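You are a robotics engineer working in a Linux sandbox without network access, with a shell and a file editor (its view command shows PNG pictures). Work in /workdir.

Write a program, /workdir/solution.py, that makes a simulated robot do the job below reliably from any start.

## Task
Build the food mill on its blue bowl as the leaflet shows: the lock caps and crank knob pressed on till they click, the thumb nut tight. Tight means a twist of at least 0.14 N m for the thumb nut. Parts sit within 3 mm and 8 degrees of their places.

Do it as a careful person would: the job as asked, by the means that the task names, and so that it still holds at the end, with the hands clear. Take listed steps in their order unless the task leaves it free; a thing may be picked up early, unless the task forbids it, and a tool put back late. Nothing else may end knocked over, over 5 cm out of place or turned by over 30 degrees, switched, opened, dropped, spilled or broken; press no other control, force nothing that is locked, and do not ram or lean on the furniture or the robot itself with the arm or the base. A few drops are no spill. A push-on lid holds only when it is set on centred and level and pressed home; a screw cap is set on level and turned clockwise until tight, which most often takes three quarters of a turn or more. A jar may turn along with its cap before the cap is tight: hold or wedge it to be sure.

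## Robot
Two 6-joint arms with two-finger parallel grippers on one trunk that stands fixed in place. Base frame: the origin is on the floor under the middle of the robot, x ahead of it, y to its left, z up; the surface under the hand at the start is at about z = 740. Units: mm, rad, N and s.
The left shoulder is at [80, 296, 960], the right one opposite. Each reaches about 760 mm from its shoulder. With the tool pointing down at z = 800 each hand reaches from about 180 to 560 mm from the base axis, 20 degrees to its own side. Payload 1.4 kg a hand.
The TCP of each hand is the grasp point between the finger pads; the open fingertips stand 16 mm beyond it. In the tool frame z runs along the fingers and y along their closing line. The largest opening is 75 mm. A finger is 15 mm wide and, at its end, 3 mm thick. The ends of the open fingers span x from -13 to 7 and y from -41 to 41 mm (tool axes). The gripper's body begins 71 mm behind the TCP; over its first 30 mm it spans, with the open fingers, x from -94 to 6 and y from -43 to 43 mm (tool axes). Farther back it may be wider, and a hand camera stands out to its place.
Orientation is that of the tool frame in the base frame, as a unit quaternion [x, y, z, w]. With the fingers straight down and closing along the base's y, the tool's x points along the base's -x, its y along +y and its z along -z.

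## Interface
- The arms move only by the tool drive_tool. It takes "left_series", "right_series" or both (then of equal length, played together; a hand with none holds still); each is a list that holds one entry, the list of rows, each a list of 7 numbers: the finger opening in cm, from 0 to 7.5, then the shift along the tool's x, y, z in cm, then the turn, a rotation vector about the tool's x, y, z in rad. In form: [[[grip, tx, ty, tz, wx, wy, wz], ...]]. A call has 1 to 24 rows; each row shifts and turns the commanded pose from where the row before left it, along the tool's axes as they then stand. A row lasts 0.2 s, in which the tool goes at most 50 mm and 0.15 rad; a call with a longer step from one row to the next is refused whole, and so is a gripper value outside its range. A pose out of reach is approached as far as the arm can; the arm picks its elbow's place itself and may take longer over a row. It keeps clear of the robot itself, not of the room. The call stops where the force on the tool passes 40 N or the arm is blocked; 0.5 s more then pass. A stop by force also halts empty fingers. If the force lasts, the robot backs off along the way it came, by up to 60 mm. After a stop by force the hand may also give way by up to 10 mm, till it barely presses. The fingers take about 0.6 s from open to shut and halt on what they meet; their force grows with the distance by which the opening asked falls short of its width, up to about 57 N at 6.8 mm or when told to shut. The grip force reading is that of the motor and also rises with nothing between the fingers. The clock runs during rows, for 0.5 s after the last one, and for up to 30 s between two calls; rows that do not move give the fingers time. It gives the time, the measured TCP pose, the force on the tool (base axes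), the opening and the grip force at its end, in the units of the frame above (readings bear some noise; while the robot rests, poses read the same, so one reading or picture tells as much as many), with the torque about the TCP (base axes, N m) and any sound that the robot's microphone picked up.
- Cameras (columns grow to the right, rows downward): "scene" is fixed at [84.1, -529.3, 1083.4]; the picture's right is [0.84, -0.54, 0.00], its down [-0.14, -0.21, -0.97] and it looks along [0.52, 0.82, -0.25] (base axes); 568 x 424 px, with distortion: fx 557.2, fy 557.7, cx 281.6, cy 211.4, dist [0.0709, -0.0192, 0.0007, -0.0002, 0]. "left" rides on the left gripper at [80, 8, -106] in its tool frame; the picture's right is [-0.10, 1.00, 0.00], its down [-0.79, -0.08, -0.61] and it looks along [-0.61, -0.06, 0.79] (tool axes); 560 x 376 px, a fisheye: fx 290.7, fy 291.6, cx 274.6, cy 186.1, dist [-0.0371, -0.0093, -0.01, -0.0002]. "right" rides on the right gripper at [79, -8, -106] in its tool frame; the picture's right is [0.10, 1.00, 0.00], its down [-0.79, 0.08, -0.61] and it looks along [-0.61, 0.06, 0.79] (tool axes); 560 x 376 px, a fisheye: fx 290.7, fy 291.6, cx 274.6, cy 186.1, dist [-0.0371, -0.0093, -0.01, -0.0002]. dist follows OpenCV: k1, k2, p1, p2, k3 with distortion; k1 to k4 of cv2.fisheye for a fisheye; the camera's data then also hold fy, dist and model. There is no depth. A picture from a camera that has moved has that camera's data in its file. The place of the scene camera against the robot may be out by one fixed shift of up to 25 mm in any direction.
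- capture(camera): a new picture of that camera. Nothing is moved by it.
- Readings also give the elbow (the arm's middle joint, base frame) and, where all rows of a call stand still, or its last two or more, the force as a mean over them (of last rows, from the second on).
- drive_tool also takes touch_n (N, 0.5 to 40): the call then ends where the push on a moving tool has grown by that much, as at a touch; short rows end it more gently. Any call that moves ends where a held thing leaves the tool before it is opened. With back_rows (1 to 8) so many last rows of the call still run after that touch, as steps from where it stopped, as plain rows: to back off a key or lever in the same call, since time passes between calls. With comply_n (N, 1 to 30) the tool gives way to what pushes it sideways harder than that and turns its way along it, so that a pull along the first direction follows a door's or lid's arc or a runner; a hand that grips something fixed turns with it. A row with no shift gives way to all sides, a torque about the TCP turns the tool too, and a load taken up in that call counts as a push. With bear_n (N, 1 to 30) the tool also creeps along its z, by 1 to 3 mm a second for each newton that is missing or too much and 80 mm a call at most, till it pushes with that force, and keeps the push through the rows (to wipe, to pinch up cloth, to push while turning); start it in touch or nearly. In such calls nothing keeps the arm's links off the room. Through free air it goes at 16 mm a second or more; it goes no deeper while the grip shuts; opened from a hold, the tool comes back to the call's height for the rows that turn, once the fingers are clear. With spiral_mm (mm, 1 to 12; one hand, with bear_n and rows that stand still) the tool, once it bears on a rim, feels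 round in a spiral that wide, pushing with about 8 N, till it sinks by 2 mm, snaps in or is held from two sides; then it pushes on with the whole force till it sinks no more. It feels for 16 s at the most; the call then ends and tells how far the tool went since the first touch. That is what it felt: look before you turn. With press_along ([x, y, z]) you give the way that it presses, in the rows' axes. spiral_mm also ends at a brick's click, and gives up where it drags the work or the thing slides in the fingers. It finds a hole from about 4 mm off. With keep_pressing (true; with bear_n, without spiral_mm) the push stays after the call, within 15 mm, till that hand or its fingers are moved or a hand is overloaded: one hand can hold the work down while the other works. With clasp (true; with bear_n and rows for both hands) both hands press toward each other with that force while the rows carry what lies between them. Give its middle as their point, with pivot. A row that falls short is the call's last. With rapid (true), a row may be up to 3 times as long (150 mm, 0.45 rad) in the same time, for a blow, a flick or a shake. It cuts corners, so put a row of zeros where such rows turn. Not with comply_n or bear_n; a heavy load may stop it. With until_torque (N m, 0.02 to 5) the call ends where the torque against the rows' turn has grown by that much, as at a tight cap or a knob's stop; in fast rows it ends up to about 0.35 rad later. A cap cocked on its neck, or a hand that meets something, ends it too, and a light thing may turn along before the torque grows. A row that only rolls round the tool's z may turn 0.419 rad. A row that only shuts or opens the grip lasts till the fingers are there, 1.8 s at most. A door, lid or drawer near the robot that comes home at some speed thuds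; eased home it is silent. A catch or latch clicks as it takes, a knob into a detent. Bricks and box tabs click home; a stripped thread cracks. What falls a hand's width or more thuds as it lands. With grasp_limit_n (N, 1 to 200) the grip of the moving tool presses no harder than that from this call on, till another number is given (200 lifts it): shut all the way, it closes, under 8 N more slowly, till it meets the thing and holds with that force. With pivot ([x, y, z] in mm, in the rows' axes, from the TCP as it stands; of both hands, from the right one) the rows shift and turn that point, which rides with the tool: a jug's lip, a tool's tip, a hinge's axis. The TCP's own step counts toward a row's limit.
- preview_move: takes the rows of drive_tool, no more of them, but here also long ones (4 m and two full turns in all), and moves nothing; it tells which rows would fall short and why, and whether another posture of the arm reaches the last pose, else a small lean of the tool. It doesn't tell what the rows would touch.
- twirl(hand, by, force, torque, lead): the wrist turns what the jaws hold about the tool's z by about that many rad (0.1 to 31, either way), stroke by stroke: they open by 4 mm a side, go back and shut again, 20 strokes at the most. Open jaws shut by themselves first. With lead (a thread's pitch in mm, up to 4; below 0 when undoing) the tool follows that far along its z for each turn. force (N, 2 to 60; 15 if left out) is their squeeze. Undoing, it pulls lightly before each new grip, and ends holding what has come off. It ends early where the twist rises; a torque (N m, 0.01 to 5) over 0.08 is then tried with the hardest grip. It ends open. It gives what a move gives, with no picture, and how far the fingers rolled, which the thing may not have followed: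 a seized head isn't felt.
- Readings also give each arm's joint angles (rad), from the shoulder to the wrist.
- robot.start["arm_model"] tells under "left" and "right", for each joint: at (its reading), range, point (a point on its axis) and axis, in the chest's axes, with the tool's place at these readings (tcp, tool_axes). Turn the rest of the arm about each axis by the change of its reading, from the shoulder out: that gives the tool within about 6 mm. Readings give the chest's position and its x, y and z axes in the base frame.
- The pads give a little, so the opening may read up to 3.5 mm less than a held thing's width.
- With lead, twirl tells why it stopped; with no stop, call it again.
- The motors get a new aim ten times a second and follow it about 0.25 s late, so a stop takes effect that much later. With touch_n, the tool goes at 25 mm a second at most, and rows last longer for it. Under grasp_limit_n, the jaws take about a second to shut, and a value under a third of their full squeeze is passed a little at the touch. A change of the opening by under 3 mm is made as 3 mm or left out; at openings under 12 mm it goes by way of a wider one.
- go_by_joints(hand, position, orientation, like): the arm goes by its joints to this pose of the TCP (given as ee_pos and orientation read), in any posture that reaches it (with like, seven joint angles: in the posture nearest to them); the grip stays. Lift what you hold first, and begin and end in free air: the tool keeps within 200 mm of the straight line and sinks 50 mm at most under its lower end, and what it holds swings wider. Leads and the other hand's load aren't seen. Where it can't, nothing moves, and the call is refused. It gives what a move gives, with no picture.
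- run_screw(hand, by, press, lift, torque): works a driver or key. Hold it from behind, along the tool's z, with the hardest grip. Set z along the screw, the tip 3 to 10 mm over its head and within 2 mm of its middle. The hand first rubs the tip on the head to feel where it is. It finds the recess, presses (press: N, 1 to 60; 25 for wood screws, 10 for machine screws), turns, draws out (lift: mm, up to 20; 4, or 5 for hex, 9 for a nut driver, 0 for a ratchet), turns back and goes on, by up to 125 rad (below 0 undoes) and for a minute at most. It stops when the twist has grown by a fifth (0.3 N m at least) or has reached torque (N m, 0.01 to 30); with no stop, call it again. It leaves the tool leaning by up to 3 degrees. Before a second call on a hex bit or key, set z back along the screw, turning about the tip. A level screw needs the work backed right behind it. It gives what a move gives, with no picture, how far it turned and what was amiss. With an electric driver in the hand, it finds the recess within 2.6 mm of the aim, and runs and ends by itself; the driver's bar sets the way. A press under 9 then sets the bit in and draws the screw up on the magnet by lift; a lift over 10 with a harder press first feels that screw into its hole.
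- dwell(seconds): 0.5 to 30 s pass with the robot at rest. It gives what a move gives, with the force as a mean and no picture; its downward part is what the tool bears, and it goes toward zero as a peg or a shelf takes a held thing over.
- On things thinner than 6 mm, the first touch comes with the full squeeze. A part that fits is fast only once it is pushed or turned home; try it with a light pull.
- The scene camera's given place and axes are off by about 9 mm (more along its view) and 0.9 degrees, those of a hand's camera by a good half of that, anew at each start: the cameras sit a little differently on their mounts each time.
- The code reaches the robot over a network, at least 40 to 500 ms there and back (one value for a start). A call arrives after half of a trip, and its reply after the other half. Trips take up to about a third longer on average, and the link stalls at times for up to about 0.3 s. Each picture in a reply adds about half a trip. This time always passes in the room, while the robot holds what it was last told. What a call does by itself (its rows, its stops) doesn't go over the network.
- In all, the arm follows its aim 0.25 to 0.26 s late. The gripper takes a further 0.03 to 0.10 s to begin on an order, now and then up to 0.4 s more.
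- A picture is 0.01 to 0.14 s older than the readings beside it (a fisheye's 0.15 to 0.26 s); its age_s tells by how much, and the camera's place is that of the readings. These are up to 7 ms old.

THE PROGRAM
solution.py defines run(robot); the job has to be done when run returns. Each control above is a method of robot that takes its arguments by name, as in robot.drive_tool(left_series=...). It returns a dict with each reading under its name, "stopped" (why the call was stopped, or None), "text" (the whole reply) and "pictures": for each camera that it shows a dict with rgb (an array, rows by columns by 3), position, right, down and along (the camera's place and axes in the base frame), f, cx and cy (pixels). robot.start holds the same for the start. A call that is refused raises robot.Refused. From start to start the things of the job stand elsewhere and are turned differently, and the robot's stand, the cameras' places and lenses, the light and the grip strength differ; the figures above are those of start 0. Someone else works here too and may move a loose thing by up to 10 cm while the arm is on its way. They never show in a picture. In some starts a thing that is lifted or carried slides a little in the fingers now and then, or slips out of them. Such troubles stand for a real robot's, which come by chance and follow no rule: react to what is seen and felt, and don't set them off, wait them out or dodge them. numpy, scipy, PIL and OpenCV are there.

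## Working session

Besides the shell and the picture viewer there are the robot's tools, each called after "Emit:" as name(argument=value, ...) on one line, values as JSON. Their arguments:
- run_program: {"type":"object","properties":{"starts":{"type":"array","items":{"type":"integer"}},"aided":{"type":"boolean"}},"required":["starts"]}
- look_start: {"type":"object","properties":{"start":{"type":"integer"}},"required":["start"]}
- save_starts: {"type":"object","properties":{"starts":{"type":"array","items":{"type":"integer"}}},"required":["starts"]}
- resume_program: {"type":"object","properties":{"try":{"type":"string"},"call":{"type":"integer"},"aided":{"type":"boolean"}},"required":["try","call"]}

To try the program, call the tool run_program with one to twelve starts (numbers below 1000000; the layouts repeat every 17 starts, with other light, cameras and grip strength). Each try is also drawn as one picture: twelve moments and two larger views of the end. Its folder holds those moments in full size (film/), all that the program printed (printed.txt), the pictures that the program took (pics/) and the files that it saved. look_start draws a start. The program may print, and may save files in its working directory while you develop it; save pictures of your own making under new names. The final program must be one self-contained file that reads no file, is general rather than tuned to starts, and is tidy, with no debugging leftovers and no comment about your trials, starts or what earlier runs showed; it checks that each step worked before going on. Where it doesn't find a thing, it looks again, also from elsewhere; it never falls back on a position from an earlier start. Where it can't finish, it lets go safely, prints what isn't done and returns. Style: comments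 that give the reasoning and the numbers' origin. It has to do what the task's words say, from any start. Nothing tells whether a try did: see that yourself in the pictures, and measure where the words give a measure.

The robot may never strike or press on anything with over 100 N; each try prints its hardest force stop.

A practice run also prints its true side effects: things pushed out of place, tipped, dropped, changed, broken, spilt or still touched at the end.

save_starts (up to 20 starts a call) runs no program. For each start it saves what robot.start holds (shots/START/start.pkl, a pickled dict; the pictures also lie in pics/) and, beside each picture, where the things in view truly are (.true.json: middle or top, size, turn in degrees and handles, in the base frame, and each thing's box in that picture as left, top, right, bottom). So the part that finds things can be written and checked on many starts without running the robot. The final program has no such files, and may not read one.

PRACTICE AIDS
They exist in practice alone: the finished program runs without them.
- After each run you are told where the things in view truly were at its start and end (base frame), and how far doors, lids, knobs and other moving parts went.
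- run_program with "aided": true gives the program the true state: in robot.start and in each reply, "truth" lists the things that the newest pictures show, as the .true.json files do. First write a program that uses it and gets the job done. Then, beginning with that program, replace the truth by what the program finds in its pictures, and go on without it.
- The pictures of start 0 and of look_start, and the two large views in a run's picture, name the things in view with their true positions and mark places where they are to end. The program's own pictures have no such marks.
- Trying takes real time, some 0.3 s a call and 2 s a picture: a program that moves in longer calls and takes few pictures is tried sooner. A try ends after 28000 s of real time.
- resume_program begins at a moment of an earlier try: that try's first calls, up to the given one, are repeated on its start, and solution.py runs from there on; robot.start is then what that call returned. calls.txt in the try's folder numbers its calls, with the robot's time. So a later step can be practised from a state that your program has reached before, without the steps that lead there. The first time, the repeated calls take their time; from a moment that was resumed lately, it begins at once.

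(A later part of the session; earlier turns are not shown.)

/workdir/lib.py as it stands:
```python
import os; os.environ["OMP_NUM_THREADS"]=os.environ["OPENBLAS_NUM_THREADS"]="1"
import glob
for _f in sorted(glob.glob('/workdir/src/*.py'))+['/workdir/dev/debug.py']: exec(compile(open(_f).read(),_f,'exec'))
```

```bash
cd /workdir; cat src/i_find.py src/j_carry.py
```

```text
# ----------------------------------------------------------------------------------------------
# Finding things. Colour, mapped onto the table, suggests where a part may be; its edges decide.
# ----------------------------------------------------------------------------------------------

# Each part's colour against the table's, so that neither light nor camera matters: bounds on the
# logarithms of brightness, of red over green, and of yellow over blue.
GREY = ((-0.8, 2), (-0.2, 0.02), (-0.35, -0.055))
GOLD = ((-1.5, 2), (-0.05, 0.34), (0.3, 1.5))
ANY = (-9, 9)
TINTS = {'bowl': (ANY, (-0.8, -0.2), (-1.2, -0.35)), 'bridge': (ANY, (0.42, 1.4), (0, 0.8)),
         'hopper': GREY, 'disc': GREY, 'crank': GREY, 'rotor': GREY, 'nut': GOLD, 'collar': GOLD,
         'knob': ((-2, -0.15), (0.07, 0.38), (0.04, 0.4)), 'cap': ((-3, -0.8), (-0.3, 0.08), (-0.35, 0.1)),
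         'spring': ((-1.3, -0.25), (-0.3, 0.04), (-0.35, -0.035)),
         'table': ((-0.65, 0.4), (-0.055, 0.055), (-0.06, 0.1)), 'shade': ((-3, -0.15), ANY, ANY)}
SOFTNESS = np.array([0.06, 0.012, 0.015], np.float32)
MAP_STEP = 2.5
MAP_X, MAP_Y = np.arange(190, 800, MAP_STEP), np.arange(-380, 640, MAP_STEP)


def map_points(z, every=1):
    x, y = np.meshgrid(MAP_X[::every], MAP_Y[::every], indexing='ij')
    return np.stack([x, y, np.full(x.shape, TABLE + z)], -1).astype(np.float32)


def draw(mask, shape, to_pixels):
    for solid in shape.solids:
        cv2.fillConvexPoly(mask, cv2.convexHull(np.round(to_pixels(solid.hull_points())).astype(np.int32)), 1)
    return mask


def grown(mask, by):
    return cv2.dilate(mask, cv2.getStructuringElement(cv2.MORPH_ELLIPSE, (2 * by + 1, 2 * by + 1)))


def tint_of(light):
    red, green, blue = np.moveaxis(np.log(light + 0.003) / 2, -1, 0)
    return np.stack([(red + green + blue) / 3, red - green, (red + green) / 2 - blue], -1)


class Clutter:
    """Whatever else stands on the table, as a grid of distances."""

    def __init__(self, occupied, step):
        self.step, self.gaps = step, ndimage.distance_transform_edt(~occupied) * step - step / 2
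        self.corner = np.array([MAP_X[0], MAP_Y[0], TABLE + step / 2])
        self.middle, self.radius = self.corner, FREE

    def clearance(self, X, enough):
        return min(enough, ndimage.map_coordinates(self.gaps, ((X - self.corner) / self.step).T, order=1, cval=enough).min())


class Finder:
    def __init__(self, cell):
        self.cell, self.belief = cell, cell.belief
        self.table_tints = {}

    # ---- maps of the table

    def open_pixels(self, view):
        """1 where a pixel shows neither a gripper nor a part that is accounted for."""
        mask = np.zeros(view.rgb.shape[:2], np.uint8)
        for shape, pose in self.cell.screens(view):
            if apply(pose, shape.points)[:, 2].min() > 0:
                draw(mask, shape, lambda X: view.pixel(apply(pose, X)))
        return 1 - grown(mask, 4).astype(np.float32)

    def maps(self, views, names, grids):
        """For each grid of points: how much they look like each of the names, as a mean over the
        views in which near ones count more; and how well the points were seen (0 to 1)."""
        totals = [0] * len(grids)
        for view in views:
            layers = np.dstack([self.likeness(view, name) for name in names] + [np.ones_like(view.light[..., 0])])
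            layers *= self.open_pixels(view)[..., None]
            for i, X in enumerate(grids):
                x = apply(inv(view.hand.camera.pose_at(view.states)), X)
                uv = view.pixel(x)
                totals[i] += view.sample(layers, uv) * (view.inside(uv) * np.minimum(300 / norm(x), 1) ** 4)[..., None]
        return [(t[..., :-1] / np.maximum(t[..., -1:], 1e-6), np.minimum(t[..., -1] / 0.15, 1)) for t in totals]

    def table_tint(self, views):
        """The usual colour in a stretch that is table wherever the robot stands."""
        X = map_points(0, 4)
        X = X[(np.abs(X[..., 0] - 480) < 140) & (np.abs(X[..., 1] - 100) < 280)]
        samples = []
        for view in views:
            uv = view.pixel(apply(inv(view.hand.camera.pose_at(view.states)), X))
            u, v = uv[view.inside(uv)].astype(int).T
            samples.append(tint_of(view.light[v, u])[self.open_pixels(view)[v, u] > 0])
        return np.median(np.vstack(samples), 0)

    def tints(self, view):
        """The picture's colours against those of the bare table around each pixel."""
        if view.tints is None:
            tints = tint_of(view.light) - self.table_tints[view.hand]
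            bare = self.open_pixels(view) * np.exp(-0.5 * ((tints / (0.7, 0.03, 0.035)) ** 2).sum(2))
            layers = np.dstack([tints * bare[..., None], bare]).astype(np.float32)
            local = cv2.GaussianBlur(layers, (0, 0), 14) + 0.03 * layers.mean((0, 1)) + (0, 0, 0, 1e-6)
            view.tints = (tints - local[..., :3] / local[..., 3:]).astype(np.float32)
        return view.tints

    def likeness(self, view, name):
        low, high = np.array(TINTS[name], np.float32).T
        within = np.minimum(self.tints(view) - low, high - self.tints(view)) / SOFTNESS
        return (0.5 + 0.5 * np.tanh(within.min(2) / 2))

    def measure_table(self, views):
        """Finds the table's near edge, where its colour ends, and its left edge: a dark gap
        right in front of the wall."""
        (likeness, seen), = self.maps(views, ('table', 'shade'), [map_points(0)])
        middle = np.abs(MAP_Y - 100) < 200
        bare = (likeness[..., 0] * seen)[:, middle].sum(1) / (seen[:, middle].sum(1) + 1)
        self.cell.front = MAP_X[(bare < 0.5) & (MAP_X < 400)].max(initial=MAP_X[0]) + MAP_STEP
        rows = (MAP_X > self.cell.front + 10) & (MAP_X < 620)
        shade = (likeness[..., 1] * seen)[rows].sum(0) / (seen[rows].sum(0) + 10)
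        line = np.convolve(shade, [1 / 4] * 4 + [-1 / 4] * 4, 'same') * (MAP_Y > NEAREST_WALL) * (MAP_Y < 625)
        if line.max() > 0.25:
            self.cell.wall = MAP_Y[line.argmax()]
        self.trace.append(('edge',(self.cell.front,self.cell.wall),line.max(),np.sort(line[np.abs(MAP_Y-MAP_Y[line.argmax()])>15])[-1]))
        return line.max() > 0.25

    def map_clutter(self, views):
        """Marks as taken the space that no view sees through to the table, up to 60 mm high."""
        grids = [map_points(z, 2) for z in np.arange(2.5, 60, 5)]
        maps = self.maps(views, ['table'], grids)
        taken = np.stack([(likeness[..., 0] < 0.12) & (seen > 0.9) for likeness, seen in maps], -1)
        taken = np.logical_and.accumulate(taken, -1) & self.cell.on_table(grids[0], 10)[..., None]
        taken = ndimage.binary_opening(taken, np.ones((3, 3, 1)))
        for part in self.cell.parts:
            if part.known:      # its shadow is no obstacle
                taken[norm(grids[0] - apply(part.pose, part.shape.middle) * (1, 1, 0) - TABLE * UP) < min(part.shape.spread + 14, 75)] = False
        self.cell.clutter = [(Clutter(np.pad(taken, ((0, 0), (0, 0), (0, 6))), 2 * MAP_STEP), np.eye(4))]

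    # ---- parts

    def suggestions(self, name, rest, views, around, reach):
        """Poses at which the part's footprint has its colour, with bare table around it."""
        shape = SHAPES[name]
        points = apply(rest, shape.points)
        widest = points[norm(points[:, :2]) > 0.9 * norm(points[:, :2]).max(), 2].max()
        X = map_points(widest)
        (likeness, seen), = self.maps(views, (name, 'table'), [X])
        layers = np.dstack([likeness * seen[..., None], seen]).astype(np.float32)
        half = int(norm(points[:, :2]).max() / MAP_STEP) + 6
        oblong = lies(rest) or name in ('bridge', 'crank')
        yaws = np.arange(0, math.pi, min(20 * DEG, 8 / shape.radius)) if oblong else [0.0]
        scores = []
        for yaw in yaws:
            T = frame(rot_z(yaw)) @ rest
            inside = draw(np.zeros((2 * half + 1,) * 2, np.uint8), shape, lambda P: apply(T, P)[:, 1::-1] / MAP_STEP + half)
            ring = grown(inside, 5) - grown(inside, 2)
            a, b = (cv2.filter2D(layers, -1, (k / k.sum()).astype(np.float32)) for k in (inside, ring))
            scores.append(a[..., 0] / np.maximum(a[..., 2], 0.6) * (b[..., 1] + 0.05) / (b[..., 2] + 0.1))
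        score = np.max(scores, 0) * (norm(X[..., :2] - around) < reach) * self.cell.on_table(X, -8)
        found = []
        while len(found) < 4 and score.max() > max([0.2] + [0.6 * s for s, _ in found]):
            i = np.unravel_index(score.argmax(), score.shape)
            found.append((score[i], frame(rot_z(yaws[np.argmax([s[i] for s in scores])]), (*X[i][:2], TABLE)) @ rest))
            score[norm(X - X[i]) < shape.spread + 12] = 0
        return found

    def lay(self, part, pose, mm, degrees):
        """Takes the part to rest on the table about there."""
        self.belief.put(part, None, pose, np.full(6, 1e-3))
        self.belief.loosen(part, spreads((mm, mm, 0.15), (0.1, 0.1, degrees)), shift(*apply(pose, part.shape.middle)))

    def plain_views(self, part, views):
        """The views that show most of the part, best first."""
        fits = [(self.cell.overlay(view, part), view) for view in views]
        return [view for fit, view in sorted(fits, key=lambda f: -f[0].seen ** 2 / f[0].scale)
                if fit.seen > 0.55 and fit.scale < 1.7]

    def best_turn(self, part, views, turns, pivot=(0, 0, 0)):
        """Which of the turns about its z fits the part best, and the score of each."""
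        scores = np.zeros(len(turns))
        for view in views:
            pose, screens = self.belief.between(view.hand.camera, part, view.states)[0], self.cell.screens(view, [part])
            for i, turn in enumerate(turns):
                fit = Fit(view, part.shape, pose @ turning(pivot, turn), screens)
                if len(fit.X) > 10:
                    uv, normals, _ = fit.project()
                    scores[i] += view.edge_score(uv, normals)
        return turns[scores.argmax()], scores

    def judge(self, part, pose, views):
        """Takes the part to be at the pose, and gives how well its edges then agree with the views."""
        before = self.belief.snapshot()
        self.lay(part, pose, 3 + 0.06 * part.shape.radius, 8)
        views = self.plain_views(part, views)[:3]
        if part.name in ('hopper', 'rotor') and views:
            # Their colour shows only the middle; the ears and blades then tell the turn.
            for view in views:
                self.cell.measure(view, [part])
            pose = part.pose @ frame(rot_z(self.best_turn(part, views, np.arange(0, math.pi, 6 * DEG))[0]))
            self.belief.restore(before)
            self.lay(part, pose, 3, 8)
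        matches = [self.cell.measure(view, [part])[part].match for view in views]
        return (sum(matches) + 0.25) / (len(matches) + 0.5)

    def find(self, part, views, around=(0, 0), reach=FREE, rests=None):
        """Looks for the part in the views; gives whether it was found."""
        part.known = False
        before, best = self.belief.snapshot(), (0.0, None)
        for rest in rests or [lying(part.name) if part.name == 'knob' else standing(part.name)]:
            for colour, pose in self.suggestions(part.name, rest, views, around, reach):
                middle = apply(pose, part.shape.middle)
                for turn in (0, math.pi) if part.name == 'crank' else (0,):
                    match = self.judge(part, turning(middle, turn) @ pose, views)
                    self.trace.append((part.name, middle[:2], colour, match))
                    if match > 0.65 and match + colour > best[0]:
                        best = match + colour, self.belief.snapshot()
                    self.belief.restore(before)
        if best[1]:
            self.belief.restore(best[1])
        return part.known

    def find_all(self, views):
        """Looks for each missing part, the plainest first: they calibrate the views for the rest."""
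        for _ in range(2):
            for name in ('bowl', 'bridge', 'disc', 'hopper', 'rotor', 'nut', 'collar', 'knob', 'crank', 'cap', 'spring'):
                if name == 'hopper':
                    self.measure_table(views)
                for part in self.cell.parts:
                    if part.name == name and not part.known:
                        self.find(part, views)
        return [part for part in self.cell.parts if not part.known]
# ----------------------------------------------------------------------------------------------
# Taking a part up and putting it down.
# ----------------------------------------------------------------------------------------------

ROUND = [i * 15 * DEG for i in range(24)]
# The turns about its axis that leave a part the same for the fingers.
TURNS = {'hopper': [0, math.pi], 'bridge': [0, math.pi], 'crank': [0]}
# Width between the fingers, height of the fingertips over the foot, and top of the gripped wall.
PINCH = {'disc': (11, 11, 28), 'rotor': (11, 52, 77), 'spring': (15, 7, 20), 'collar': (22, 2, 10),
         'bridge': (22, 2, 10), 'cap': (16.5, 5, 16.5), 'crank': (22.5, 2, 10), 'nut': (26.5, 11, 21.5),
         'knob': (22, 14, 31.5)}


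class Hold:
    """A way to hold a part: the tool's pose in the part's frame."""

    def __init__(self, tool, width, cost, slant=np.zeros(3)):
        self.tool, self.width, self.cost = tool, width, cost
        self.slant = slant          # sideways part of the way in, for each mm of its height

    def turned(self, turn):
        R = rot_z(turn)
        return Hold(frame(R) @ self.tool, self.width, self.cost, R @ self.slant)

    def at(self, pose, back=0.0):
        """The tool's pose for a part's pose, drawn back along the way in."""
        return raised(pose @ shift(*self.slant * back) @ self.tool, back)


def pinch(pitch, tips, top):
    """The tool's pose for gripping an upright wall on the z axis. The fingers' lowest corner is
    at the height 'tips', and the middle of the pads meets the middle of the wall they cover."""
    R = aimed(0, pitch)
    z = tips - min((R @ (x, 0, 16))[2] for x in (FINGER_FRONT, FINGER_SECTIONS[0][1]))
    covered = min(top - tips, 24)
    pad = R @ (-0.15 * covered, 0, 16 - covered / 2)
    return frame(R, (-pad[0], 0, z))


def holds_for(name, pose):
    if lies(pose):
        # Taken with the tool leaned back, it stands upright once the tool leans forward.
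        width, along = 2 * SHAPES[name].spread, 0.1 * SHAPES[name].height
        return [Hold(inv(lying(name)) @ frame(rot_z(heading), (along, 0, 0)) @ pinch(p * DEG, 2, width), width, cost)
                for p, cost in ((-30, 0), (-22, 1), (-14, 2), (0, 3), (12, 2), (22, 1), (35, 2)) for heading in (0, math.pi)]
    # Leaned by 22 degrees, a finger is symmetric about the vertical and needs the least room.
    pitches = [(p * DEG, abs(p - 22) / 8) for p in (22, 30, 12, 38, 46, 0)]
    if name == 'hopper':
        # By the wall, which leans out by 21 degrees and is 57 mm from the axis 14 mm under the rim.
        found = []
        for bearing, side, (pitch, cost) in itertools.product(range(45, 136, 15), (1, -1), pitches[:4]):
            wall = frame(rot_z((bearing - 90 * side) * DEG)) @ frame(rot_x(-side * 21 * DEG), (0, side * 55.7, 55))
            found.append(Hold(wall @ pinch(pitch, -12, 14), 3.5, cost + abs(bearing - 90) / 45,
                              wall[:3, 2] / wall[2, 2] - UP))
        return found
    width, tips, top = PINCH[name]
    bearings = (0, 20, -20, 180, 160, 200) if name == 'crank' else (0,)
    return [Hold(frame(rot_z(b * DEG)) @ pinch(pitch, tips, top), width, cost + abs(wrap(b, 180)) / 20)
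            for pitch, cost in pitches for b in bearings]


class Porter:
    """Plans holds and carries them out."""

    def __init__(self, cell):
        self.cell, self.belief = cell, cell.belief

    # ---- planning

    def strain(self, hand, hold, pose, obstacles, spare, back):
        """How awkward it is to hold a part at that pose with the fingers 'spare' mm open, and to
        come or go by 'back' mm; endless if it can't be done."""
        T = hold.at(pose)
        q = hand.reach(T)
        if q is None:
            return FREE
        room = min(hand.chain.room(q), hand.chain.room(hand.reach(hold.at(pose, back), q)))
        if room < 0:
            return FREE
        gap = min(self.cell.clearance(hold.at(pose, b), hold.width + spare, obstacles, enough=12, table=False)
                  for b in (0, 12, 30))
        if gap < 1.5:
            return FREE
        return 0.5 * (12 - gap) + 0.4 * max(0, 12 - room / DEG) + abs(q[5]) + abs(q[4] - math.pi / 2)

    def easiest(self, hand, hold, name, poses, obstacles, spare, back):
        """The least strain over the poses and the part's turns: (strain, turned hold, pose)."""
        best = FREE, None, None
        for pose, turn in itertools.product(poses, [0] if lies(poses[0]) else TURNS.get(name, ROUND)):
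            option = hold.turned(turn)
            T = option.at(pose)
            aside = abs(wrap(yaw_of(T @ frame(rot_z(math.pi / 2))) - math.pi / 2 - hand.heading_to(T[:3, 3])))
            if aside < 110 * DEG and aside < best[0]:
                strain = self.strain(hand, option, pose, obstacles, spare, back)
                if strain < best[0]:
                    best = strain, option, pose
        return best

    def plan(self, hand, part, start, goals, rise):
        """The easiest way from the start pose to one of the goals: (cost, hold at the start,
        the part's pose at the goal for that same hold), or None."""
        others = self.cell.obstacles([part])
        best = None
        for hold in sorted(holds_for(part.name, start), key=lambda h: h.cost):
            if best and hold.cost > best[0]:
                break
            there, taken, _ = self.easiest(hand, hold, part.name, [start], others + [(part.shape, inv(start))], 20, 45)
            if there == FREE:
                continue
            here, given, goal = self.easiest(hand, hold, part.name, goals, others, 8, rise)
            if here < FREE and (best is None or hold.cost + there + here < best[0]):
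                best = hold.cost + there + here, taken, given.at(goal) @ inv(taken.tool)
        return best

    def free_spots(self, part):
        """Places on the table that both arms reach, with room for the part and the fingers."""
        others = self.cell.obstacles([part])
        spots = []
        for x, y in itertools.product(range(320, 481, 20), range(-60, 181, 20)):
            column = np.array([(x, y, TABLE + z) for z in (3, 15, 30, 60)], float)
            gap = min(shape.clearance(apply(into, column), 150) for shape, into in others) - part.shape.spread
            if gap > 12:
                spots.append((math.hypot(x - 390, y - 70) / 30 + max(0, 45 - gap) / 4, x, y))
        return [shift(x, y, TABLE) for _, x, y in sorted(spots)]

    # ---- doing

    def pick(self, hand, part, hold):
        cell = self.cell
        span = min(hold.width + 24, 75)
        cell.travel(hand, hold.at(part.pose, 45), max(span, 45))
        if not cell.look(hand, [part]).fits[part].good:
            raise Setback(f'the {part.name} is not where it was seen')
        hand.grip = span
        hand.line(hold.at(part.pose, 14))
        cell.look(hand, [part])
        hand.line(hold.at(part.pose, 1), step=8)
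        hand.settle(hold.at(part.pose), (0, 0, 12), within=1.0)
        print('  pick miss', hand.miss(hold.at(part.pose)))
        hand.set_grip(0, grasp_limit_n=200)
        hand.drive([], 1)
        print('  opening', hand.state.opening, 'width', hold.width)
        self.belief.attach(part, hand)
        hand.load = part
        # The pads centre the part and square it up; along them it stays where it was.
        self.belief.loosen(part, spreads((0.4, 2, 0.4), (3, 1, 3)), hand.pose @ shift(z=10))
        self.belief.assume(hand, part, inv(hold.tool), spreads((FREE, 0.3, FREE), (1, FREE, 1)), hold.tool @ shift(z=10))
        hand.line(raised(hand.pose, 35))
        self.belief.loosen(part, spreads(0.3, 1), hand.pose @ shift(z=10))
        before = part.local
        view = cell.look(hand, [part])
        print('  in hand', view.fits[part].match, view.fits[part].seen, twist_of(inv(before) @ part.local) / spreads(1, 1))

    def tool_for(self, hand, pose):
        """The tool's pose that gives the held part this pose."""
        return pose @ inv(hand.load.local)

    def release(self, hand, parent, spare=10, back=40):
        part = hand.load
        hand.aim = hand.state.q
        self.belief.attach(part, parent)
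        hand.load = None
        hand.set_grip(hand.state.opening + spare)
        hand.drive([], 1)
        hand.line(raised(hand.pose, back))

    def set_down(self, hand, pose):
        part = hand.load
        self.cell.travel(hand, self.tool_for(hand, raised(pose, 30)))
        self.cell.look(hand, [part])
        hand.line(self.tool_for(hand, raised(pose, 5)))
        hand.settle(self.tool_for(hand, raised(pose, 4)), within=1.5)
        hand.drive(hand.keeping_lag(hand.straight(self.tool_for(hand, raised(pose, -1.5)), 3)), 1)
        print('  set down at', part.pose[:3, 3], tilt_of(part.pose) / DEG)
        self.release(hand, None)
        self.belief.loosen(part, spreads(1.5, 2))
        self.belief.assume(None, part, pose, spreads((FREE, FREE, 0.15), (0.1, 0.1, FREE)), frame(pose[:3, :3].T))
        self.cell.look(hand, [part])

    def park(self, hand):
        side = 1 if hand is self.cell.left else -1
        self.cell.travel(hand, frame(aimed(0, 10 * DEG), (330, side * 310, 930)), wait=0)

    def fetch(self, part, goals, rise):
        """Gets the part into the left hand, held so that it can go to one of the goals."""
        left, right = self.cell.hands
        plan = self.plan(left, part, part.pose, goals, rise)
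        if plan is None or plan[0] > 22:
            self.bring_near(part, goals, rise)
            plan = self.plan(left, part, part.pose, goals, rise)
        print(part.name, 'plan', round(plan[0], 1), 'pitch', math.acos(-plan[1].tool[2, 2]) / DEG)
        self.pick(left, part, plan[1])
        return plan[2]

    def bring_near(self, part, goals, rise):
        left, right = self.cell.hands
        for spot in self.free_spots(part)[:6]:
            yaws = ROUND[::2] if part.name in TURNS or lies(part.pose) else [0]
            rest = lying(part.name) if lies(part.pose) else shift(*-part.shape.middle[:2])
            poses = [spot @ frame(rot_z(a)) @ rest for a in yaws]
            poses = [p for p in poses if (self.plan(left, part, p, goals, rise) or [FREE])[0] < 22]
            if not poses:
                continue
            plans = [(self.plan(hand, part, part.pose, poses, 35), hand) for hand in (left, right)]
            plans = [p for p in plans if p[0]]
            if plans:
                (cost, hold, pose), hand = min(plans, key=lambda p: p[0][0])
                print(part.name, 'ferry', hand.side, round(cost, 1), 'pitch', math.acos(-hold.tool[2, 2]) / DEG, pose[:3, 3])
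                if hand is right:
                    self.park(left)
                self.pick(hand, part, hold)
                self.set_down(hand, pose)
                if hand is right:
                    self.park(right)
                return
        raise Setback(f'neither arm can bring the {part.name} near')
```

```bash
cd /workdir; cat dev/debug.py; cat dev/x2.py dev/x3.py
```

```text
import pickle, time
np.set_printoptions(precision=2, suppress=True, linewidth=200)
TRUE={'mill bowl':'bowl','mill hopper':'hopper','sieve disc':'disc','mill rotor':'rotor','rotor spring':'spring','spring collar':'collar','mill bridge':'bridge','lock cap':'cap','mill crank':'crank','thumb nut':'nut','crank knob':'knob'}
def true_pose(t):
    T=frame(rot_z(t['yaw']*DEG),[t['centre'][0],t['centre'][1],TABLE]); n=TRUE[t['name']]
    if n=='crank': T=T@shift(-22)
    if n=='knob': T=T@frame(rot_z(math.pi))@frame(rot_y(math.pi/2),[-15.75,0,11])
    return T
class Recorder:
    def __init__(s,robot): s.robot=robot; s.start=robot.start; s.log=[]; s.Refused=robot.Refused; s.truth={}; s.count=0; s.note(robot.start)
    def note(s,r):
        s.newest=r.get('truth',getattr(s,'newest',[]))
        for t in r.get('truth',[]): s.truth[(t['name'],tuple(t['centre']))]=t
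    def __getattr__(s,name):
        def f(**kw):
            r=getattr(s.robot,name)(**kw); s.count+=1
            if name=='preview_move':
                if 'every row' not in r['text']: print('   preview:',r['text'][:300])
                return r
            s.log.append((name,kw,r)); s.note(r); return r
        return f
    def save(s): pickle.dump(dict(start=s.start,log=s.log),open('log.pkl','wb'))
def overlay(view,fits,k=2):
    im=cv2.resize(np.uint8(255*(view.rgb[:,:,::-1]/255)**0.75),None,fx=k,fy=k,interpolation=cv2.INTER_CUBIC)
    for th,f in fits.items():
        if len(f.X)==0: continue
        uv=view.pixel(apply(f.pose,f.X)); col=(0,255,0) if getattr(f,'good',True) else (0,0,255)
        for p in uv: cv2.circle(im,tuple(np.int32(((p+.5)*k-.5)*8)),6,col,-1,cv2.LINE_AA,3)
        cv2.putText(im,'%.2f'%f.match,tuple(np.int32(uv.min(0)*k)),0,.4,(255,0,0))
    return im
def sheet(ims,n,fn='v/a.png'):
    ims=list(ims)
    while len(ims)%n: ims.append(ims[0]*0)
    cv2.imwrite(fn,np.vstack([np.hstack(ims[i:i+n]) for i in range(0,len(ims),n)]))
def init_truth(cell,truths,noise=0):
    free=list(cell.parts)
    for t in truths:
        if t['name'] not in TRUE: continue
        p=next((p for p in free if p.name==TRUE[t['name']]),None)
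        if p is None: continue
        free.remove(p); T=true_pose(t)
        cell.belief.put(p,None,T,np.full(6,1e-3)); cell.belief.loosen(p,spreads((2,2,.15),(.1,.1,2)),shift(*T[:3,3]))
def replay(run):
    """cell with a fake robot, and the run's views"""
    L=pickle.load(open(f'/workdir/runs/{run}/log.pkl','rb'))
    class R: start=L['start']
    cell=Cell(R); V=[]; T={}
    for t in L['start'].get('truth',[]): T[(t['name'],tuple(t['centre']))]=t
    for i,(n,k,r) in enumerate(L['log']):
        for t in r.get('truth',[]): T[(t['name'],tuple(t['centre']))]=t
        if n=='capture':
            R.capture=lambda **kw:r; v=getattr(cell,k['camera']).photograph(); v.truth=r.get('truth'); v.index=i; V.append(v)
        else:
            for h in cell.hands: h.take_in(r)
    return cell,V,list(T.values())
import os,sys,types
def film(cell):
    """keeps an overlay of every look"""
    if hasattr(Cell,'_m'): return
    Cell._m=Cell.measure; os.makedirs('ov',exist_ok=True)
    def measure(self,view,things):
        fits=Cell._m(self,view,things); n=len(self.robot.log)
        cv2.imwrite('ov/%04d_%s.jpg'%(n,view.hand.side),overlay(view,fits),[1,92]); return fits
    Cell.measure=measure
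def tell(cell,*names):
    for p in cell.parts:
        if p.name in names:
            c=apply(p.pose,p.shape.middle); ts=[t for t in cell.robot.newest if TRUE.get(t['name'])==p.name]
            t=min(ts,key=lambda t:norm(t['centre']-c)) if ts else None
            print('   [%d]'%len(cell.robot.log),p.name,'est',c,'yaw %.1f tilt %.1f foot %.1f'%(yaw_of(p.pose)/DEG,tilt_of(p.pose)/DEG,p.pose[2,3]),'| true',t and (t['centre'],t['yaw'],t['tilt'],t['foot_top_z']))
def dump_cell(cell):
    ix=lambda n: None if n is None else cell.belief.nodes.index(n)
    d=dict(P=cell.belief.P,start=cell.robot.start0,n=cell.robot.base+cell.robot.count,nodes=[],clutter=[(c.spread,c.height,T) for c,T in cell.clutter],wall=cell.wall)
    for n in cell.belief.nodes:
        if isinstance(n,Hand): d['nodes'].append(dict(errors=n.errors,slack_at=n.slack_at,aim=n.aim,grip=n.grip,load=ix(n.load),state=(n.state.read,n.state.q,n.state.opening)))
        else: d['nodes'].append(dict(local=n.local,parent=ix(n.parent),known=n.known))
    return d
def checkpoint(cell,name):
    d=dump_cell(cell); pickle.dump(d,open('ck_%s.pkl'%name,'wb')); print('CHECKPOINT',name,'call',d['n'])
def begin(robot,ck=None):
    rec=Recorder(robot); rec.start0=robot.start; rec.base=0
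    if ck:
        d=pickle.load(open(ck,'rb')); rec.start=rec.start0=d['start']; rec.base=d['n']
    cell=Cell(rec); film(cell)
    if ck:
        cell.belief.P=d['P']; N=cell.belief.nodes; cell.wall=d['wall']; cell.clutter=[(Shape(rod(r,0,h)),T) for r,h,T in d['clutter']]
        for n,e in zip(N,d['nodes']):
            for k,v in e.items():
                if k in('load','parent'): v=None if v is None else N[v]
                if k=='state': v=Reading(*v)
                setattr(n,k,v)
    return cell
def aided_survey(cell):
    Porter(cell).park(cell.right)
    for hand,sg in zip(cell.hands,(1,-1)):
        for x,y,g in ((380,330,75),(560,330,35),(520,100,75),(360,100,35)) if sg>0 else ((380,-150,75),(580,-120,35),(520,60,75),(380,60,35)):
            cell.go_see(hand,np.array([x,y,TABLE]),300,(12 if x>450 else -5)*DEG,g)
            cell.views=getattr(cell,'views',[])+[hand.photograph()]
        Porter(cell).park(hand)
    init_truth(cell,list(cell.robot.truth.values()))
    for v in cell.views:
        cell.measure_fingers(v); eye=v.hand.camera.pose_at(v.states)
        th=[p for p in cell.parts if p.known and angle_between(p.pose[:3,3]-eye[:3,3],eye[:3,2])<50*DEG and norm(p.pose[:3,3]-eye[:3,3])<420]
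        th.sort(key=lambda p:-p.shape.radius/norm(p.pose[:3,3]-eye[:3,3])); cell.measure(v,th)
    for t in cell.robot.truth.values():
        if t['name'] not in TRUE and 'leaflet' not in t['name']: cell.clutter.append((Shape(rod(max(t['size'][:2])/2,0,t['size'][2])),shift(*t['centre'][:2],TABLE)))
    cell.wall=max(p.pose[1,3]+p.shape.spread for p in cell.parts)+45

def extra(r):
    import re
    return [l for l in r['text'].split('\n') if not re.match(r'(left_|right_|chest|clock|left joints|right joints|stops so far)',l)] or ''
def lower(P,hand,goal,heights,wait=2,**kw):
    part=hand.load
    for h in heights:
        T=P.tool_for(hand,raised(goal(),h))
        r=hand.drive(hand.keeping_lag(hand.straight(T,4)),wait,**kw)
        print('  lower',h,'at',apply(inv(goal()),part.pose[:3,3]),'F',hand.force,'lag',hand.chain.pose(hand.aim)[:3,3]-hand.state.read[:3,3],extra(r))
    return apply(inv(goal()),part.pose[:3,3])[2]
def spiral(hand,goal,force=8,mm=4):
    r=hand.drive([],2,bear_n=force,spiral_mm=mm,press_along=(hand.pose[:3,:3].T@-UP).tolist())
    print('  spiral at',apply(inv(goal()),hand.load.pose[:3,3]),'F',hand.force,r['clock'],extra(r))
    return apply(inv(goal()),hand.load.pose[:3,3])[2]
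def watch(cell,point,things,dist=200,pitch=62):
    cell.go_see(cell.right,point,dist,pitch*DEG,75); cell.look(cell.right,things)
def lower(P,hand,goal,heights,name):
    cell=P.cell; part=hand.load
    for h in heights:
        T=P.tool_for(hand,raised(goal(),h))
        r=hand.drive(hand.keeping_lag(hand.straight(T,4)),2)
        print('  lower',h,'miss',apply(inv(goal()),part.pose[:3,3]),'F',hand.force,'lag',hand.chain.pose(hand.aim)[:3,3]-hand.state.read[:3,3],r['stopped'],r.get('sound'))
def run(robot):
    cell=begin(robot); P=Porter(cell); L,R=cell.hands
    try:
        print(os.path.exists('/workdir/lib.py'),os.getcwd())
        aided_survey(cell); checkpoint(cell,'survey')
        bowl,hop,disc=[cell.part(n) for n in('bowl','hopper','disc')]
        hd=L.heading_to(bowl.pose[:3,3])
        goals=[frame(rot_z(hd+a*DEG),bowl.pose[:3,3]+48*UP) for a in (0,15,-15)]
        goal=P.fetch(hop,goals,45); tell(cell,'hopper')
        rel=inv(bowl.pose)@goal; G=lambda: bowl.pose@rel
        cell.travel(L,P.tool_for(L,raised(G(),40))); cell.look(L,[bowl,hop]); tell(cell,'hopper','bowl')
        cell.go_see(R,G()[:3,3]+35*UP,260,55*DEG,75); cell.look(R,[bowl,hop]); tell(cell,'hopper','bowl')
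        L.line(P.tool_for(L,raised(G(),10))); cell.look(L,[bowl,hop]); L.settle(P.tool_for(L,raised(G(),10)),L.load.local[:3,3]); cell.look(R,[bowl,hop]); tell(cell,'hopper','bowl')
        lower(P,L,G,(6,2,-1,-4),'hopper')
        P.release(L,bowl,16); cell.belief.loosen(hop,spreads(1.5,1.5)); cell.look(L,[bowl,hop]); cell.look(R,[bowl,hop]); tell(cell,'hopper','bowl')
        P.park(R); checkpoint(cell,'hopper')
        goal=P.fetch(disc,[hop.pose@shift(z=3)],90); tell(cell,'disc')
        rel=inv(hop.pose)@goal; G=lambda: hop.pose@rel
        cell.travel(L,P.tool_for(L,raised(G(),85))); cell.look(L,[hop,disc]); tell(cell,'hopper','disc')
        L.line(P.tool_for(L,raised(G(),20))); cell.look(L,[hop,disc]); L.settle(P.tool_for(L,raised(G(),16)),L.load.local[:3,3])
        lower(P,L,G,(10,5,1,-2,-5),'disc')
        P.release(L,hop,10,70); cell.belief.loosen(disc,spreads(1.5,1.5)); cell.look(L,[hop,disc]); tell(cell,'hopper','disc','bowl')
        checkpoint(cell,'disc')
    finally: cell.robot.save()
def mount(P,part,parent,seat,rise,engage,goals=None,spare=10,back=60):
    cell=P.cell; L,R=cell.hands; hop=cell.part('hopper')
    goal=P.fetch(part,goals or [parent.pose@seat],rise); tell(cell,part.name)
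    rel=inv(parent.pose)@goal; G=lambda: parent.pose@rel; key=lambda:L.load.local[:3,3]
    cell.travel(L,P.tool_for(L,raised(G(),rise))); cell.look(L,[parent,part]); tell(cell,parent.name,part.name)
    watch(cell,part.pose[:3,3],[parent,part]); tell(cell,parent.name,part.name)
    L.line(P.tool_for(L,raised(G(),engage+6))); cell.look(L,[parent,part]); L.settle(P.tool_for(L,raised(G(),engage+3)),key(),0.5); cell.look(R,[parent,part]); tell(cell,parent.name,part.name)
    checkpoint(cell,part.name+'_over')
    z=lower(P,L,G,(engage,engage-3,engage-6))
    if z>engage-3.5: z=spiral(L,G)
    if z<engage-3: lower(P,L,G,[h for h in (z-8,z/2,3) if 2<h<z]+[0,-3])
    cell.look(R,[parent,part]); tell(cell,parent.name,part.name)
    P.release(L,parent,spare,back); cell.belief.loosen(part,spreads(1.5,1.5)); cell.look(L,[parent,part]); cell.look(R,[parent,part]); tell(cell,parent.name,part.name)
    P.park(R); checkpoint(cell,part.name)
def run(robot):
    cell=begin(robot,'/workdir/runs/011_start0/ck_disc.pkl'); P=Porter(cell); L,R=cell.hands; B=cell.belief
    try:
        bowl,hop,disc,rotor,spring,collar,bridge=[cell.part(n) for n in('bowl','hopper','disc','rotor','spring','collar','bridge')]
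        B.put(disc,hop,hop.pose@shift(z=3),spreads((.6,.6,.2),(.2,.2,1)))
        mount(P,rotor,disc,shift(z=3),85,26)
        mount(P,spring,rotor,shift(z=35),85,64)
        mount(P,collar,rotor,shift(z=55),65,44)
        mount(P,bridge,hop,shift(z=71),55,22)
    finally: cell.robot.save()
```

```bash
cd /workdir; cat dev/x11.py dev/x12.py dev/x13.py; cat dev/x7.py; cat t26.py; cat lg.py ov.py; ls; ls runs 2>/dev/null | tail -5
```

```text
def about(point,a): return shift(*point)@frame(rot_z(a))@shift(*-point)
def arc(hand,F,a0,a1,step=6*DEG):
    n=math.ceil(abs(a1-a0)/step); q=hand.state.q; path=[]
    for i in range(1,n+1):
        q=hand.reach(F(a0+(a1-a0)*i/n),q,1*DEG); assert q is not None,i
        path.append(q)
    return path
def yaws(cell,hand):
    hand.photograph(); t={t['name']:t for t in cell.robot.newest}; g=lambda n:(t[n]['yaw'] if n in t else float('nan'))
    print('     nut',g('thumb nut'),'nut-rotor',wrap(g('thumb nut')-g('mill rotor'),360),'disc',g('sieve disc'),'hop',g('mill hopper'),t['thumb nut']['centre'],t['thumb nut']['tilt'])

STIFF=np.array([220,450,300,25,20,15.])
def lead(hand,q,F,point):
    T,p,ax=hand.chain.forward(q); c=apply(T,point)
    return np.array([ax[i]@cross((c-p[i])/1000,F) for i in range(6)])/STIFF

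def run(robot):
    cell=begin(robot,'/workdir/runs/016_start0/ck_nut_tight.pkl'); P=Porter(cell); L,R=cell.hands; B=cell.belief
    try:
        bowl,hop,disc,rotor,spring,collar,bridge,crank,nut,knob=[cell.part(n) for n in('bowl','hopper','disc','rotor','spring','collar','bridge','crank','nut','knob')]
        R.line(R.pose@shift(z=-120)); R.set_grip(75); yaws(cell,R)
        c=rotor.pose[:3,3].copy(); T0=L.pose; pt=(0,0,10); F=lambda b: about(c,b)@T0
        for f,ut in ((0,0),(32,0),(32,.08),(32,.12),(32,.16),(32,.2)):
            ask=0; a=0
            for k in range(8):
                if f==0 or L.force[2]>f-2: break
                ask+=min(20,1.2*(f-L.force[2])); q=L.reach(F(a),L.state.q); r=L.drive([q+lead(L,q,-ask*UP,pt)],3)
            print('  ask',ask,'F',L.force,'T',L.torque,L.pose[:3,3]); tz=[];fz=[]
            for k in range(1 if ut else 8):
                d=(80 if ut else 10)*DEG; Ts=L.pose
                r=L.drive([q+lead(L,q,-ask*UP,pt) for q in arc(L,F,a,a-d,3.4*DEG)],0,**(dict(until_torque=ut) if ut else {})); a-=wrap(yaw_of(Ts)-yaw_of(L.pose)) if ut else d
                tz.append(L.torque[2]+cross((L.pose[:3,3]-c)/1000,L.force)[2]); fz.append(L.force[2])
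            print(f,ut,'turned',a/DEG,'Tz',np.array(tz),np.mean(tz),'Fz',np.array(fz),extra(r)); yaws(cell,R)
            L.drive([L.reach(F(a),L.state.q)],2); L.set_grip(36); L.follow(arc(L,F,a,0.001)); L.settle(F(0),pt,1); L.set_grip(0); L.drive([],1)
    finally: cell.robot.save()
def about(point,a): return shift(*point)@frame(rot_z(a))@shift(*-point)
def arc(hand,F,a0,a1,step=6*DEG):
    n=math.ceil(abs(a1-a0)/step); q=hand.state.q; path=[]
    for i in range(1,n+1):
        q=hand.reach(F(a0+(a1-a0)*i/n),q,1*DEG); assert q is not None,i
        path.append(q)
    return path
def yaws(cell,hand):
    hand.photograph(); t={t['name']:t for t in cell.robot.newest}; g=lambda n:(t[n]['yaw'] if n in t else float('nan'))
    print('     nut',g('thumb nut'),'nut-rotor',wrap(g('thumb nut')-g('mill rotor'),360),'disc',g('sieve disc'),'hop',g('mill hopper'),t['thumb nut']['centre'],t['thumb nut']['tilt'])
def over(P,part,parent,goals,rise,engage,see):
    cell=P.cell; L,R=cell.hands
    goal=P.fetch(part,goals,rise)
    rel=inv(parent.pose)@goal; G=lambda: parent.pose@rel; key=lambda:L.load.local[:3,3]
    cell.travel(L,P.tool_for(L,raised(G(),rise))); cell.look(L,see+[part])
    watch(cell,part.pose[:3,3]-10*UP,see+[part],pitch=66)
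    L.line(P.tool_for(L,raised(G(),engage+6))); cell.look(L,see+[part]); L.settle(P.tool_for(L,raised(G(),engage+3)),key(),0.5); cell.look(R,see+[part]); tell(cell,part.name)
    return G

def run(robot):
    cell=begin(robot,'/workdir/runs/016_start0/ck_nut_tight.pkl'); P=Porter(cell); L,R=cell.hands; B=cell.belief
    try:
        bowl,hop,disc,rotor,spring,collar,bridge,crank,nut,knob=[cell.part(n) for n in('bowl','hopper','disc','rotor','spring','collar','bridge','crank','nut','knob')]
        R.line(R.pose@shift(z=-120)); L.set_grip(45); L.line(raised(L.pose,50)); P.park(R)
        B.put(hop,bowl,frame(rot_z(157*DEG),(531,260,784)),spreads((1,1,.2),(.1,.1,1)))
        B.put(rotor,disc,frame(rot_z(0),(530,261,790)),spreads((1,1,.2),.5))
        B.put(crank,rotor,frame(rot_z(-89*DEG),(530,261,868)),spreads(.5,(1,1,3))); B.put(nut,rotor,shift(530,261,879),spreads(.5,.5))
        B.put(knob,None,true_pose(dict(name='crank knob',centre=[300,105],yaw=-149)),spreads((.3,2,2),(3,1,.01)))
        cell.look(L,[crank,nut]); tell(cell,'crank','nut','hopper')
        pin=lambda a: shift(*rotor.pose[:2,3],873)@shift(48*math.cos(a),48*math.sin(a))@frame(rot_z(L.heading_to(rotor.pose[:3,3])))@pinch(30*DEG,6,20)
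        a0=yaw_of(crank.pose); a1=a0+wrap(yaw_of(hop.pose)-a0)
        cell.travel(L,raised(pin(a0),30),30); cell.look(L,[crank]); a0=yaw_of(crank.pose); L.line(pin(a0),6); L.settle(pin(a0),(0,0,10),1)
        L.set_grip(0,grasp_limit_n=6); print(L.state.opening); L.follow(L.keeping_lag(arc(L,pin,a0,a1))); print(L.force); L.set_grip(30,grasp_limit_n=200); L.line(raised(L.pose,40))
        B.put(crank,rotor,frame(rot_z(a1),crank.pose[:3,3]),spreads(.5,(1,1,5))); B.loosen(hop,spreads((1,1,.01),(.01,.01,1))); cell.look(L,[crank]); tell(cell,'crank','hopper')
        checkpoint(cell,'swung')
        G=over(P,knob,crank,[crank.pose@shift(48,0,6)],40,20,[crank])
        checkpoint(cell,'knob_over')
        z=lower(P,L,G,(17,13,9,6,3,0),touch_n=8)
        for f in (0,6,12,18,24,30):
            q=L.reach(P.tool_for(L,G()),L.state.q); r=L.drive(L.divide(L.aim,L.pushing(q,-f*UP)),3); print('press',f,apply(inv(G()),knob.pose[:3,3]),L.force,extra(r))
            if 'heard' in r: break
        cell.look(R,[crank,knob]); tell(cell,'knob','crank')
        P.release(L,crank,14,40); cell.look(R,[crank,knob]); tell(cell,'knob','crank','hopper')
    finally: cell.robot.save()
def run(robot):
    cell=begin(robot); P=Porter(cell); L,R=cell.hands
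    try:
        P.park(R)
        for hand,pts in ((L,((340,390,75),(560,370,40),(560,170,75),(340,170,40))),(R,((340,-170,75),(580,-150,40),(560,30,75),(340,30,40)))):
            for x,y,g in pts:
                cell.go_see(hand,np.array([x,y,TABLE]),310,(10 if x>450 else -5)*DEG,g)
                hand.photograph()
            P.park(hand)
    finally: cell.robot.save()
def about(point,a): return shift(*point)@frame(rot_z(a))@shift(*-point)
def arc(hand,F,a0,a1,step=6*DEG):
    n=math.ceil(abs(a1-a0)/step); q=hand.state.q; path=[]
    for i in range(1,n+1):
        q=hand.reach(F(a0+(a1-a0)*i/n),q,1*DEG); assert q is not None,i
        path.append(q)
    return path
def run(robot):
    cell=begin(robot,'/workdir/runs/014_start0/ck_nut_down.pkl'); P=Porter(cell); L,R=cell.hands; B=cell.belief
    try:
        bowl,hop,disc,rotor,spring,collar,bridge,crank,nut,knob=[cell.part(n) for n in('bowl','hopper','disc','rotor','spring','collar','bridge','crank','nut','knob')]
        c=nut.pose[:3,3].copy(); T0=L.pose
        h=R.heading_to(c)+30*DEG
        post=lambda r: shift(*rotor.pose[:2,3],0)@frame(rot_z(h))@shift(-r,0,878)@frame(aimed(0,80*DEG))@shift(z=-16)
        cell.travel(R,post(110),0); cell.look(R,[crank,nut]); R.line(post(36),10); R.settle(post(36),within=1.5); cell.look(R,[crank,nut]); tell(cell,'nut','crank')
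        B.attach(nut,rotor); L.load=None
        rel=inv(shift(*nut.pose[:3,3]))@T0; turned=0
        F=lambda a: shift(*rotor.pose[:2,3],max(878,c[2]-turned/(2*math.pi))-1)@frame(rot_z(a))@rel
        hi=next(a for a in range(50,-1,-10) if L.allowed(arc(L,F,0,a*DEG+.01)))*DEG; lo=-80*DEG; print('hi',hi/DEG)
        a=0
        for k in range(40):
            q0=L.pose; r=L.drive(arc(L,F,a,lo),1,until_torque=0.2); d=wrap(yaw_of(q0)-yaw_of(L.pose)); turned+=d; a=a-d
            print(' stroke',k,round(d/DEG),round(turned/DEG),'F',L.force,'T',L.torque,'FR',R.force,r['clock'],extra(r))
            if r['stopped'] or 'torque' in str(extra(r)): break
            L.set_grip(36); L.drive([],1)
            L.follow(arc(L,F,a,hi)); a=hi
            if k%4==3 or k>16:
                B.loosen(bowl,spreads((1,1,.01),(.01,.01,1))); v=cell.look(L,[]); t={t['name']:t for t in cell.robot.newest}; print('    ',rotor.pose[:2,3],[(t[n]['centre'],t[n]['yaw'],t[n]['foot_top_z']) for n in('thumb nut','mill crank') if n in t])
            L.settle(F(a),(0,0,12),1.5,2); L.set_grip(0,grasp_limit_n=200); L.drive([],1)
        R.photograph(); tell(cell,'rotor','crank','nut'); L.photograph()
        checkpoint(cell,'nut_tight')
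    finally: cell.robot.save()
from lib import *
RUNS=[os.path.basename(r) for r in sorted(glob.glob('runs/023_*')+glob.glob('runs/024_*')) if r[-2:] not in('27','32')]
ORDER=['bowl','bridge','hopper','disc','rotor','nut','collar','knob','crank','cap','spring']
def errors(cell,T):
    out=[]; E={}
    for p in cell.parts:
        if not p.known: continue
        c=apply(p.pose,p.shape.middle); ts=[t for t in T if TRUE.get(t['name'])==p.name]
        if not ts: continue
        t=min(ts,key=lambda t:norm(t['centre']-c)); E[p]=(c-t['centre'])[:2],wrap(yaw_of(p.pose)-yaw_of(true_pose(t)),PERIOD.get(p.name,math.pi)) if p.name in PERIOD else (wrap(math.atan2(*p.pose[1::-1,2])-t['yaw']*DEG,math.pi) if p.name=='knob' else 0)
    m=np.median([e[0] for e in E.values()],0)
    return 'shift %s '%m+' '.join('%s:%s'%(p.name,'%.0f/%.0f'%(norm(E[p][0]-m),E[p][1]/DEG) if p in E else 'LOST') for p in cell.parts if p not in E or norm(E[p][0]-m)>3.5 or abs(E[p][1])>5*DEG)
ALL=[]
if __name__=='__main__':
  for run in ([r for r in RUNS if r[-2:] in sys.argv[1:]] or RUNS):
    cell,V,T=replay(run); F=Finder(cell); F.trace=[]; t0=time.process_time()
    if run.endswith('26'): V=V[1:]
    for v in V: cell.measure_fingers(v)
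    for h in cell.hands: F.table_tints[h]=F.table_tint([v for v in V if v.hand is h])
    F.find_all(V); an=[t['centre'] for t in T if 'annatto' in t['name']][0]
    print(run,'%.0fs'%(time.process_time()-t0),errors(cell,T),'edge',cell.front-an[0]+142,cell.wall-an[1]-766,np.array([x[2:] for x in F.trace if x[0]=='edge'][-1]))
    s=''
    for n,m,c,mt in F.trace:
        if n=='edge': continue
        ok=min([norm(np.array(t['centre'][:2])-m) for t in T if TRUE.get(t['name'])==n]+[999])<25
        ALL.append((n,ok,c,mt,run[-2:]))
        if (ok and (mt<.72 or c<.4)) or (not ok and mt>.6): s+=' %s%s %.2f/%.2f'%(n[:3],'*' if ok else '',c,mt)
  pickle.dump(ALL,open('v/all%s.pkl'%sys.argv[1],'wb'))
import pickle,sys,re
L=pickle.load(open(f'/workdir/runs/{sys.argv[1]}/log.pkl','rb'))['log']
a=int(sys.argv[2]); b=int(sys.argv[3]) if len(sys.argv)>3 else None
for i,(n,k,r) in list(enumerate(L))[a:b]:
    if n=='capture': print(i,n,k['camera']); continue
    side='right' if 'right_series' in k or k.get('hand')=='right' else 'left'
    rows=k.get(side+'_series',[[]])[0]
    extra=[l for l in r['text'].split('\n') if not re.match(r'(left_|right_|chest|clock|left joints|right joints|stops so far)',l)]
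    print(i,n,side,len(rows),{x:y for x,y in k.items() if 'series' not in x},r.get('clock'),r.get(side+'_ee_pos'),'F',r.get(side+'_mean force',r.get(side+'_wrist_force')),'o',r.get(side+'_opening'),r.get(side+'_grip_force'),extra or '')
import sys,glob,cv2,numpy as np
run=sys.argv[1]; ims=[]
for n in sys.argv[2:]:
    f=glob.glob(f'/workdir/runs/{run}/ov/%04d_*.jpg'%int(n))[0]; im=cv2.imread(f)[0:560,200:920].copy(); cv2.putText(im,n,(5,20),0,.7,(0,0,255),2); ims.append(im)
k=2 if len(ims)<=4 else 3
while len(ims)%k: ims.append(ims[0]*0)
im=np.vstack([np.hstack(ims[i:i+k]) for i in range(0,len(ims),k)])
if k==3: im=cv2.resize(im,None,fx=.7,fy=.7,interpolation=cv2.INTER_AREA)
cv2.imwrite('/workdir/v/a.png',im)
ba.pkl
col.pkl
crop.py
dev
fing.pkl
lg.py
lib.py
mk.sh
mock.py
ov.py
pics
rows.pkl
runs
shots
solution.py
src
start0
t1.py
t10.py
t11.py
t12.py
t13.py
t14.py
t15.py
t16.py
t17.py
t18.py
t19.py
t2.py
t20.py
t21.py
t22.py
t23.py
t24.py
t25.py
t26.py
t27.py
t28.py
t29.py
t3.py
t30.py
t4.py
t5.py
t6.py
t7.py
t8.py
t9.py
tab.py
v
024_start29
024_start30
024_start31
024_start32
024_start33
```

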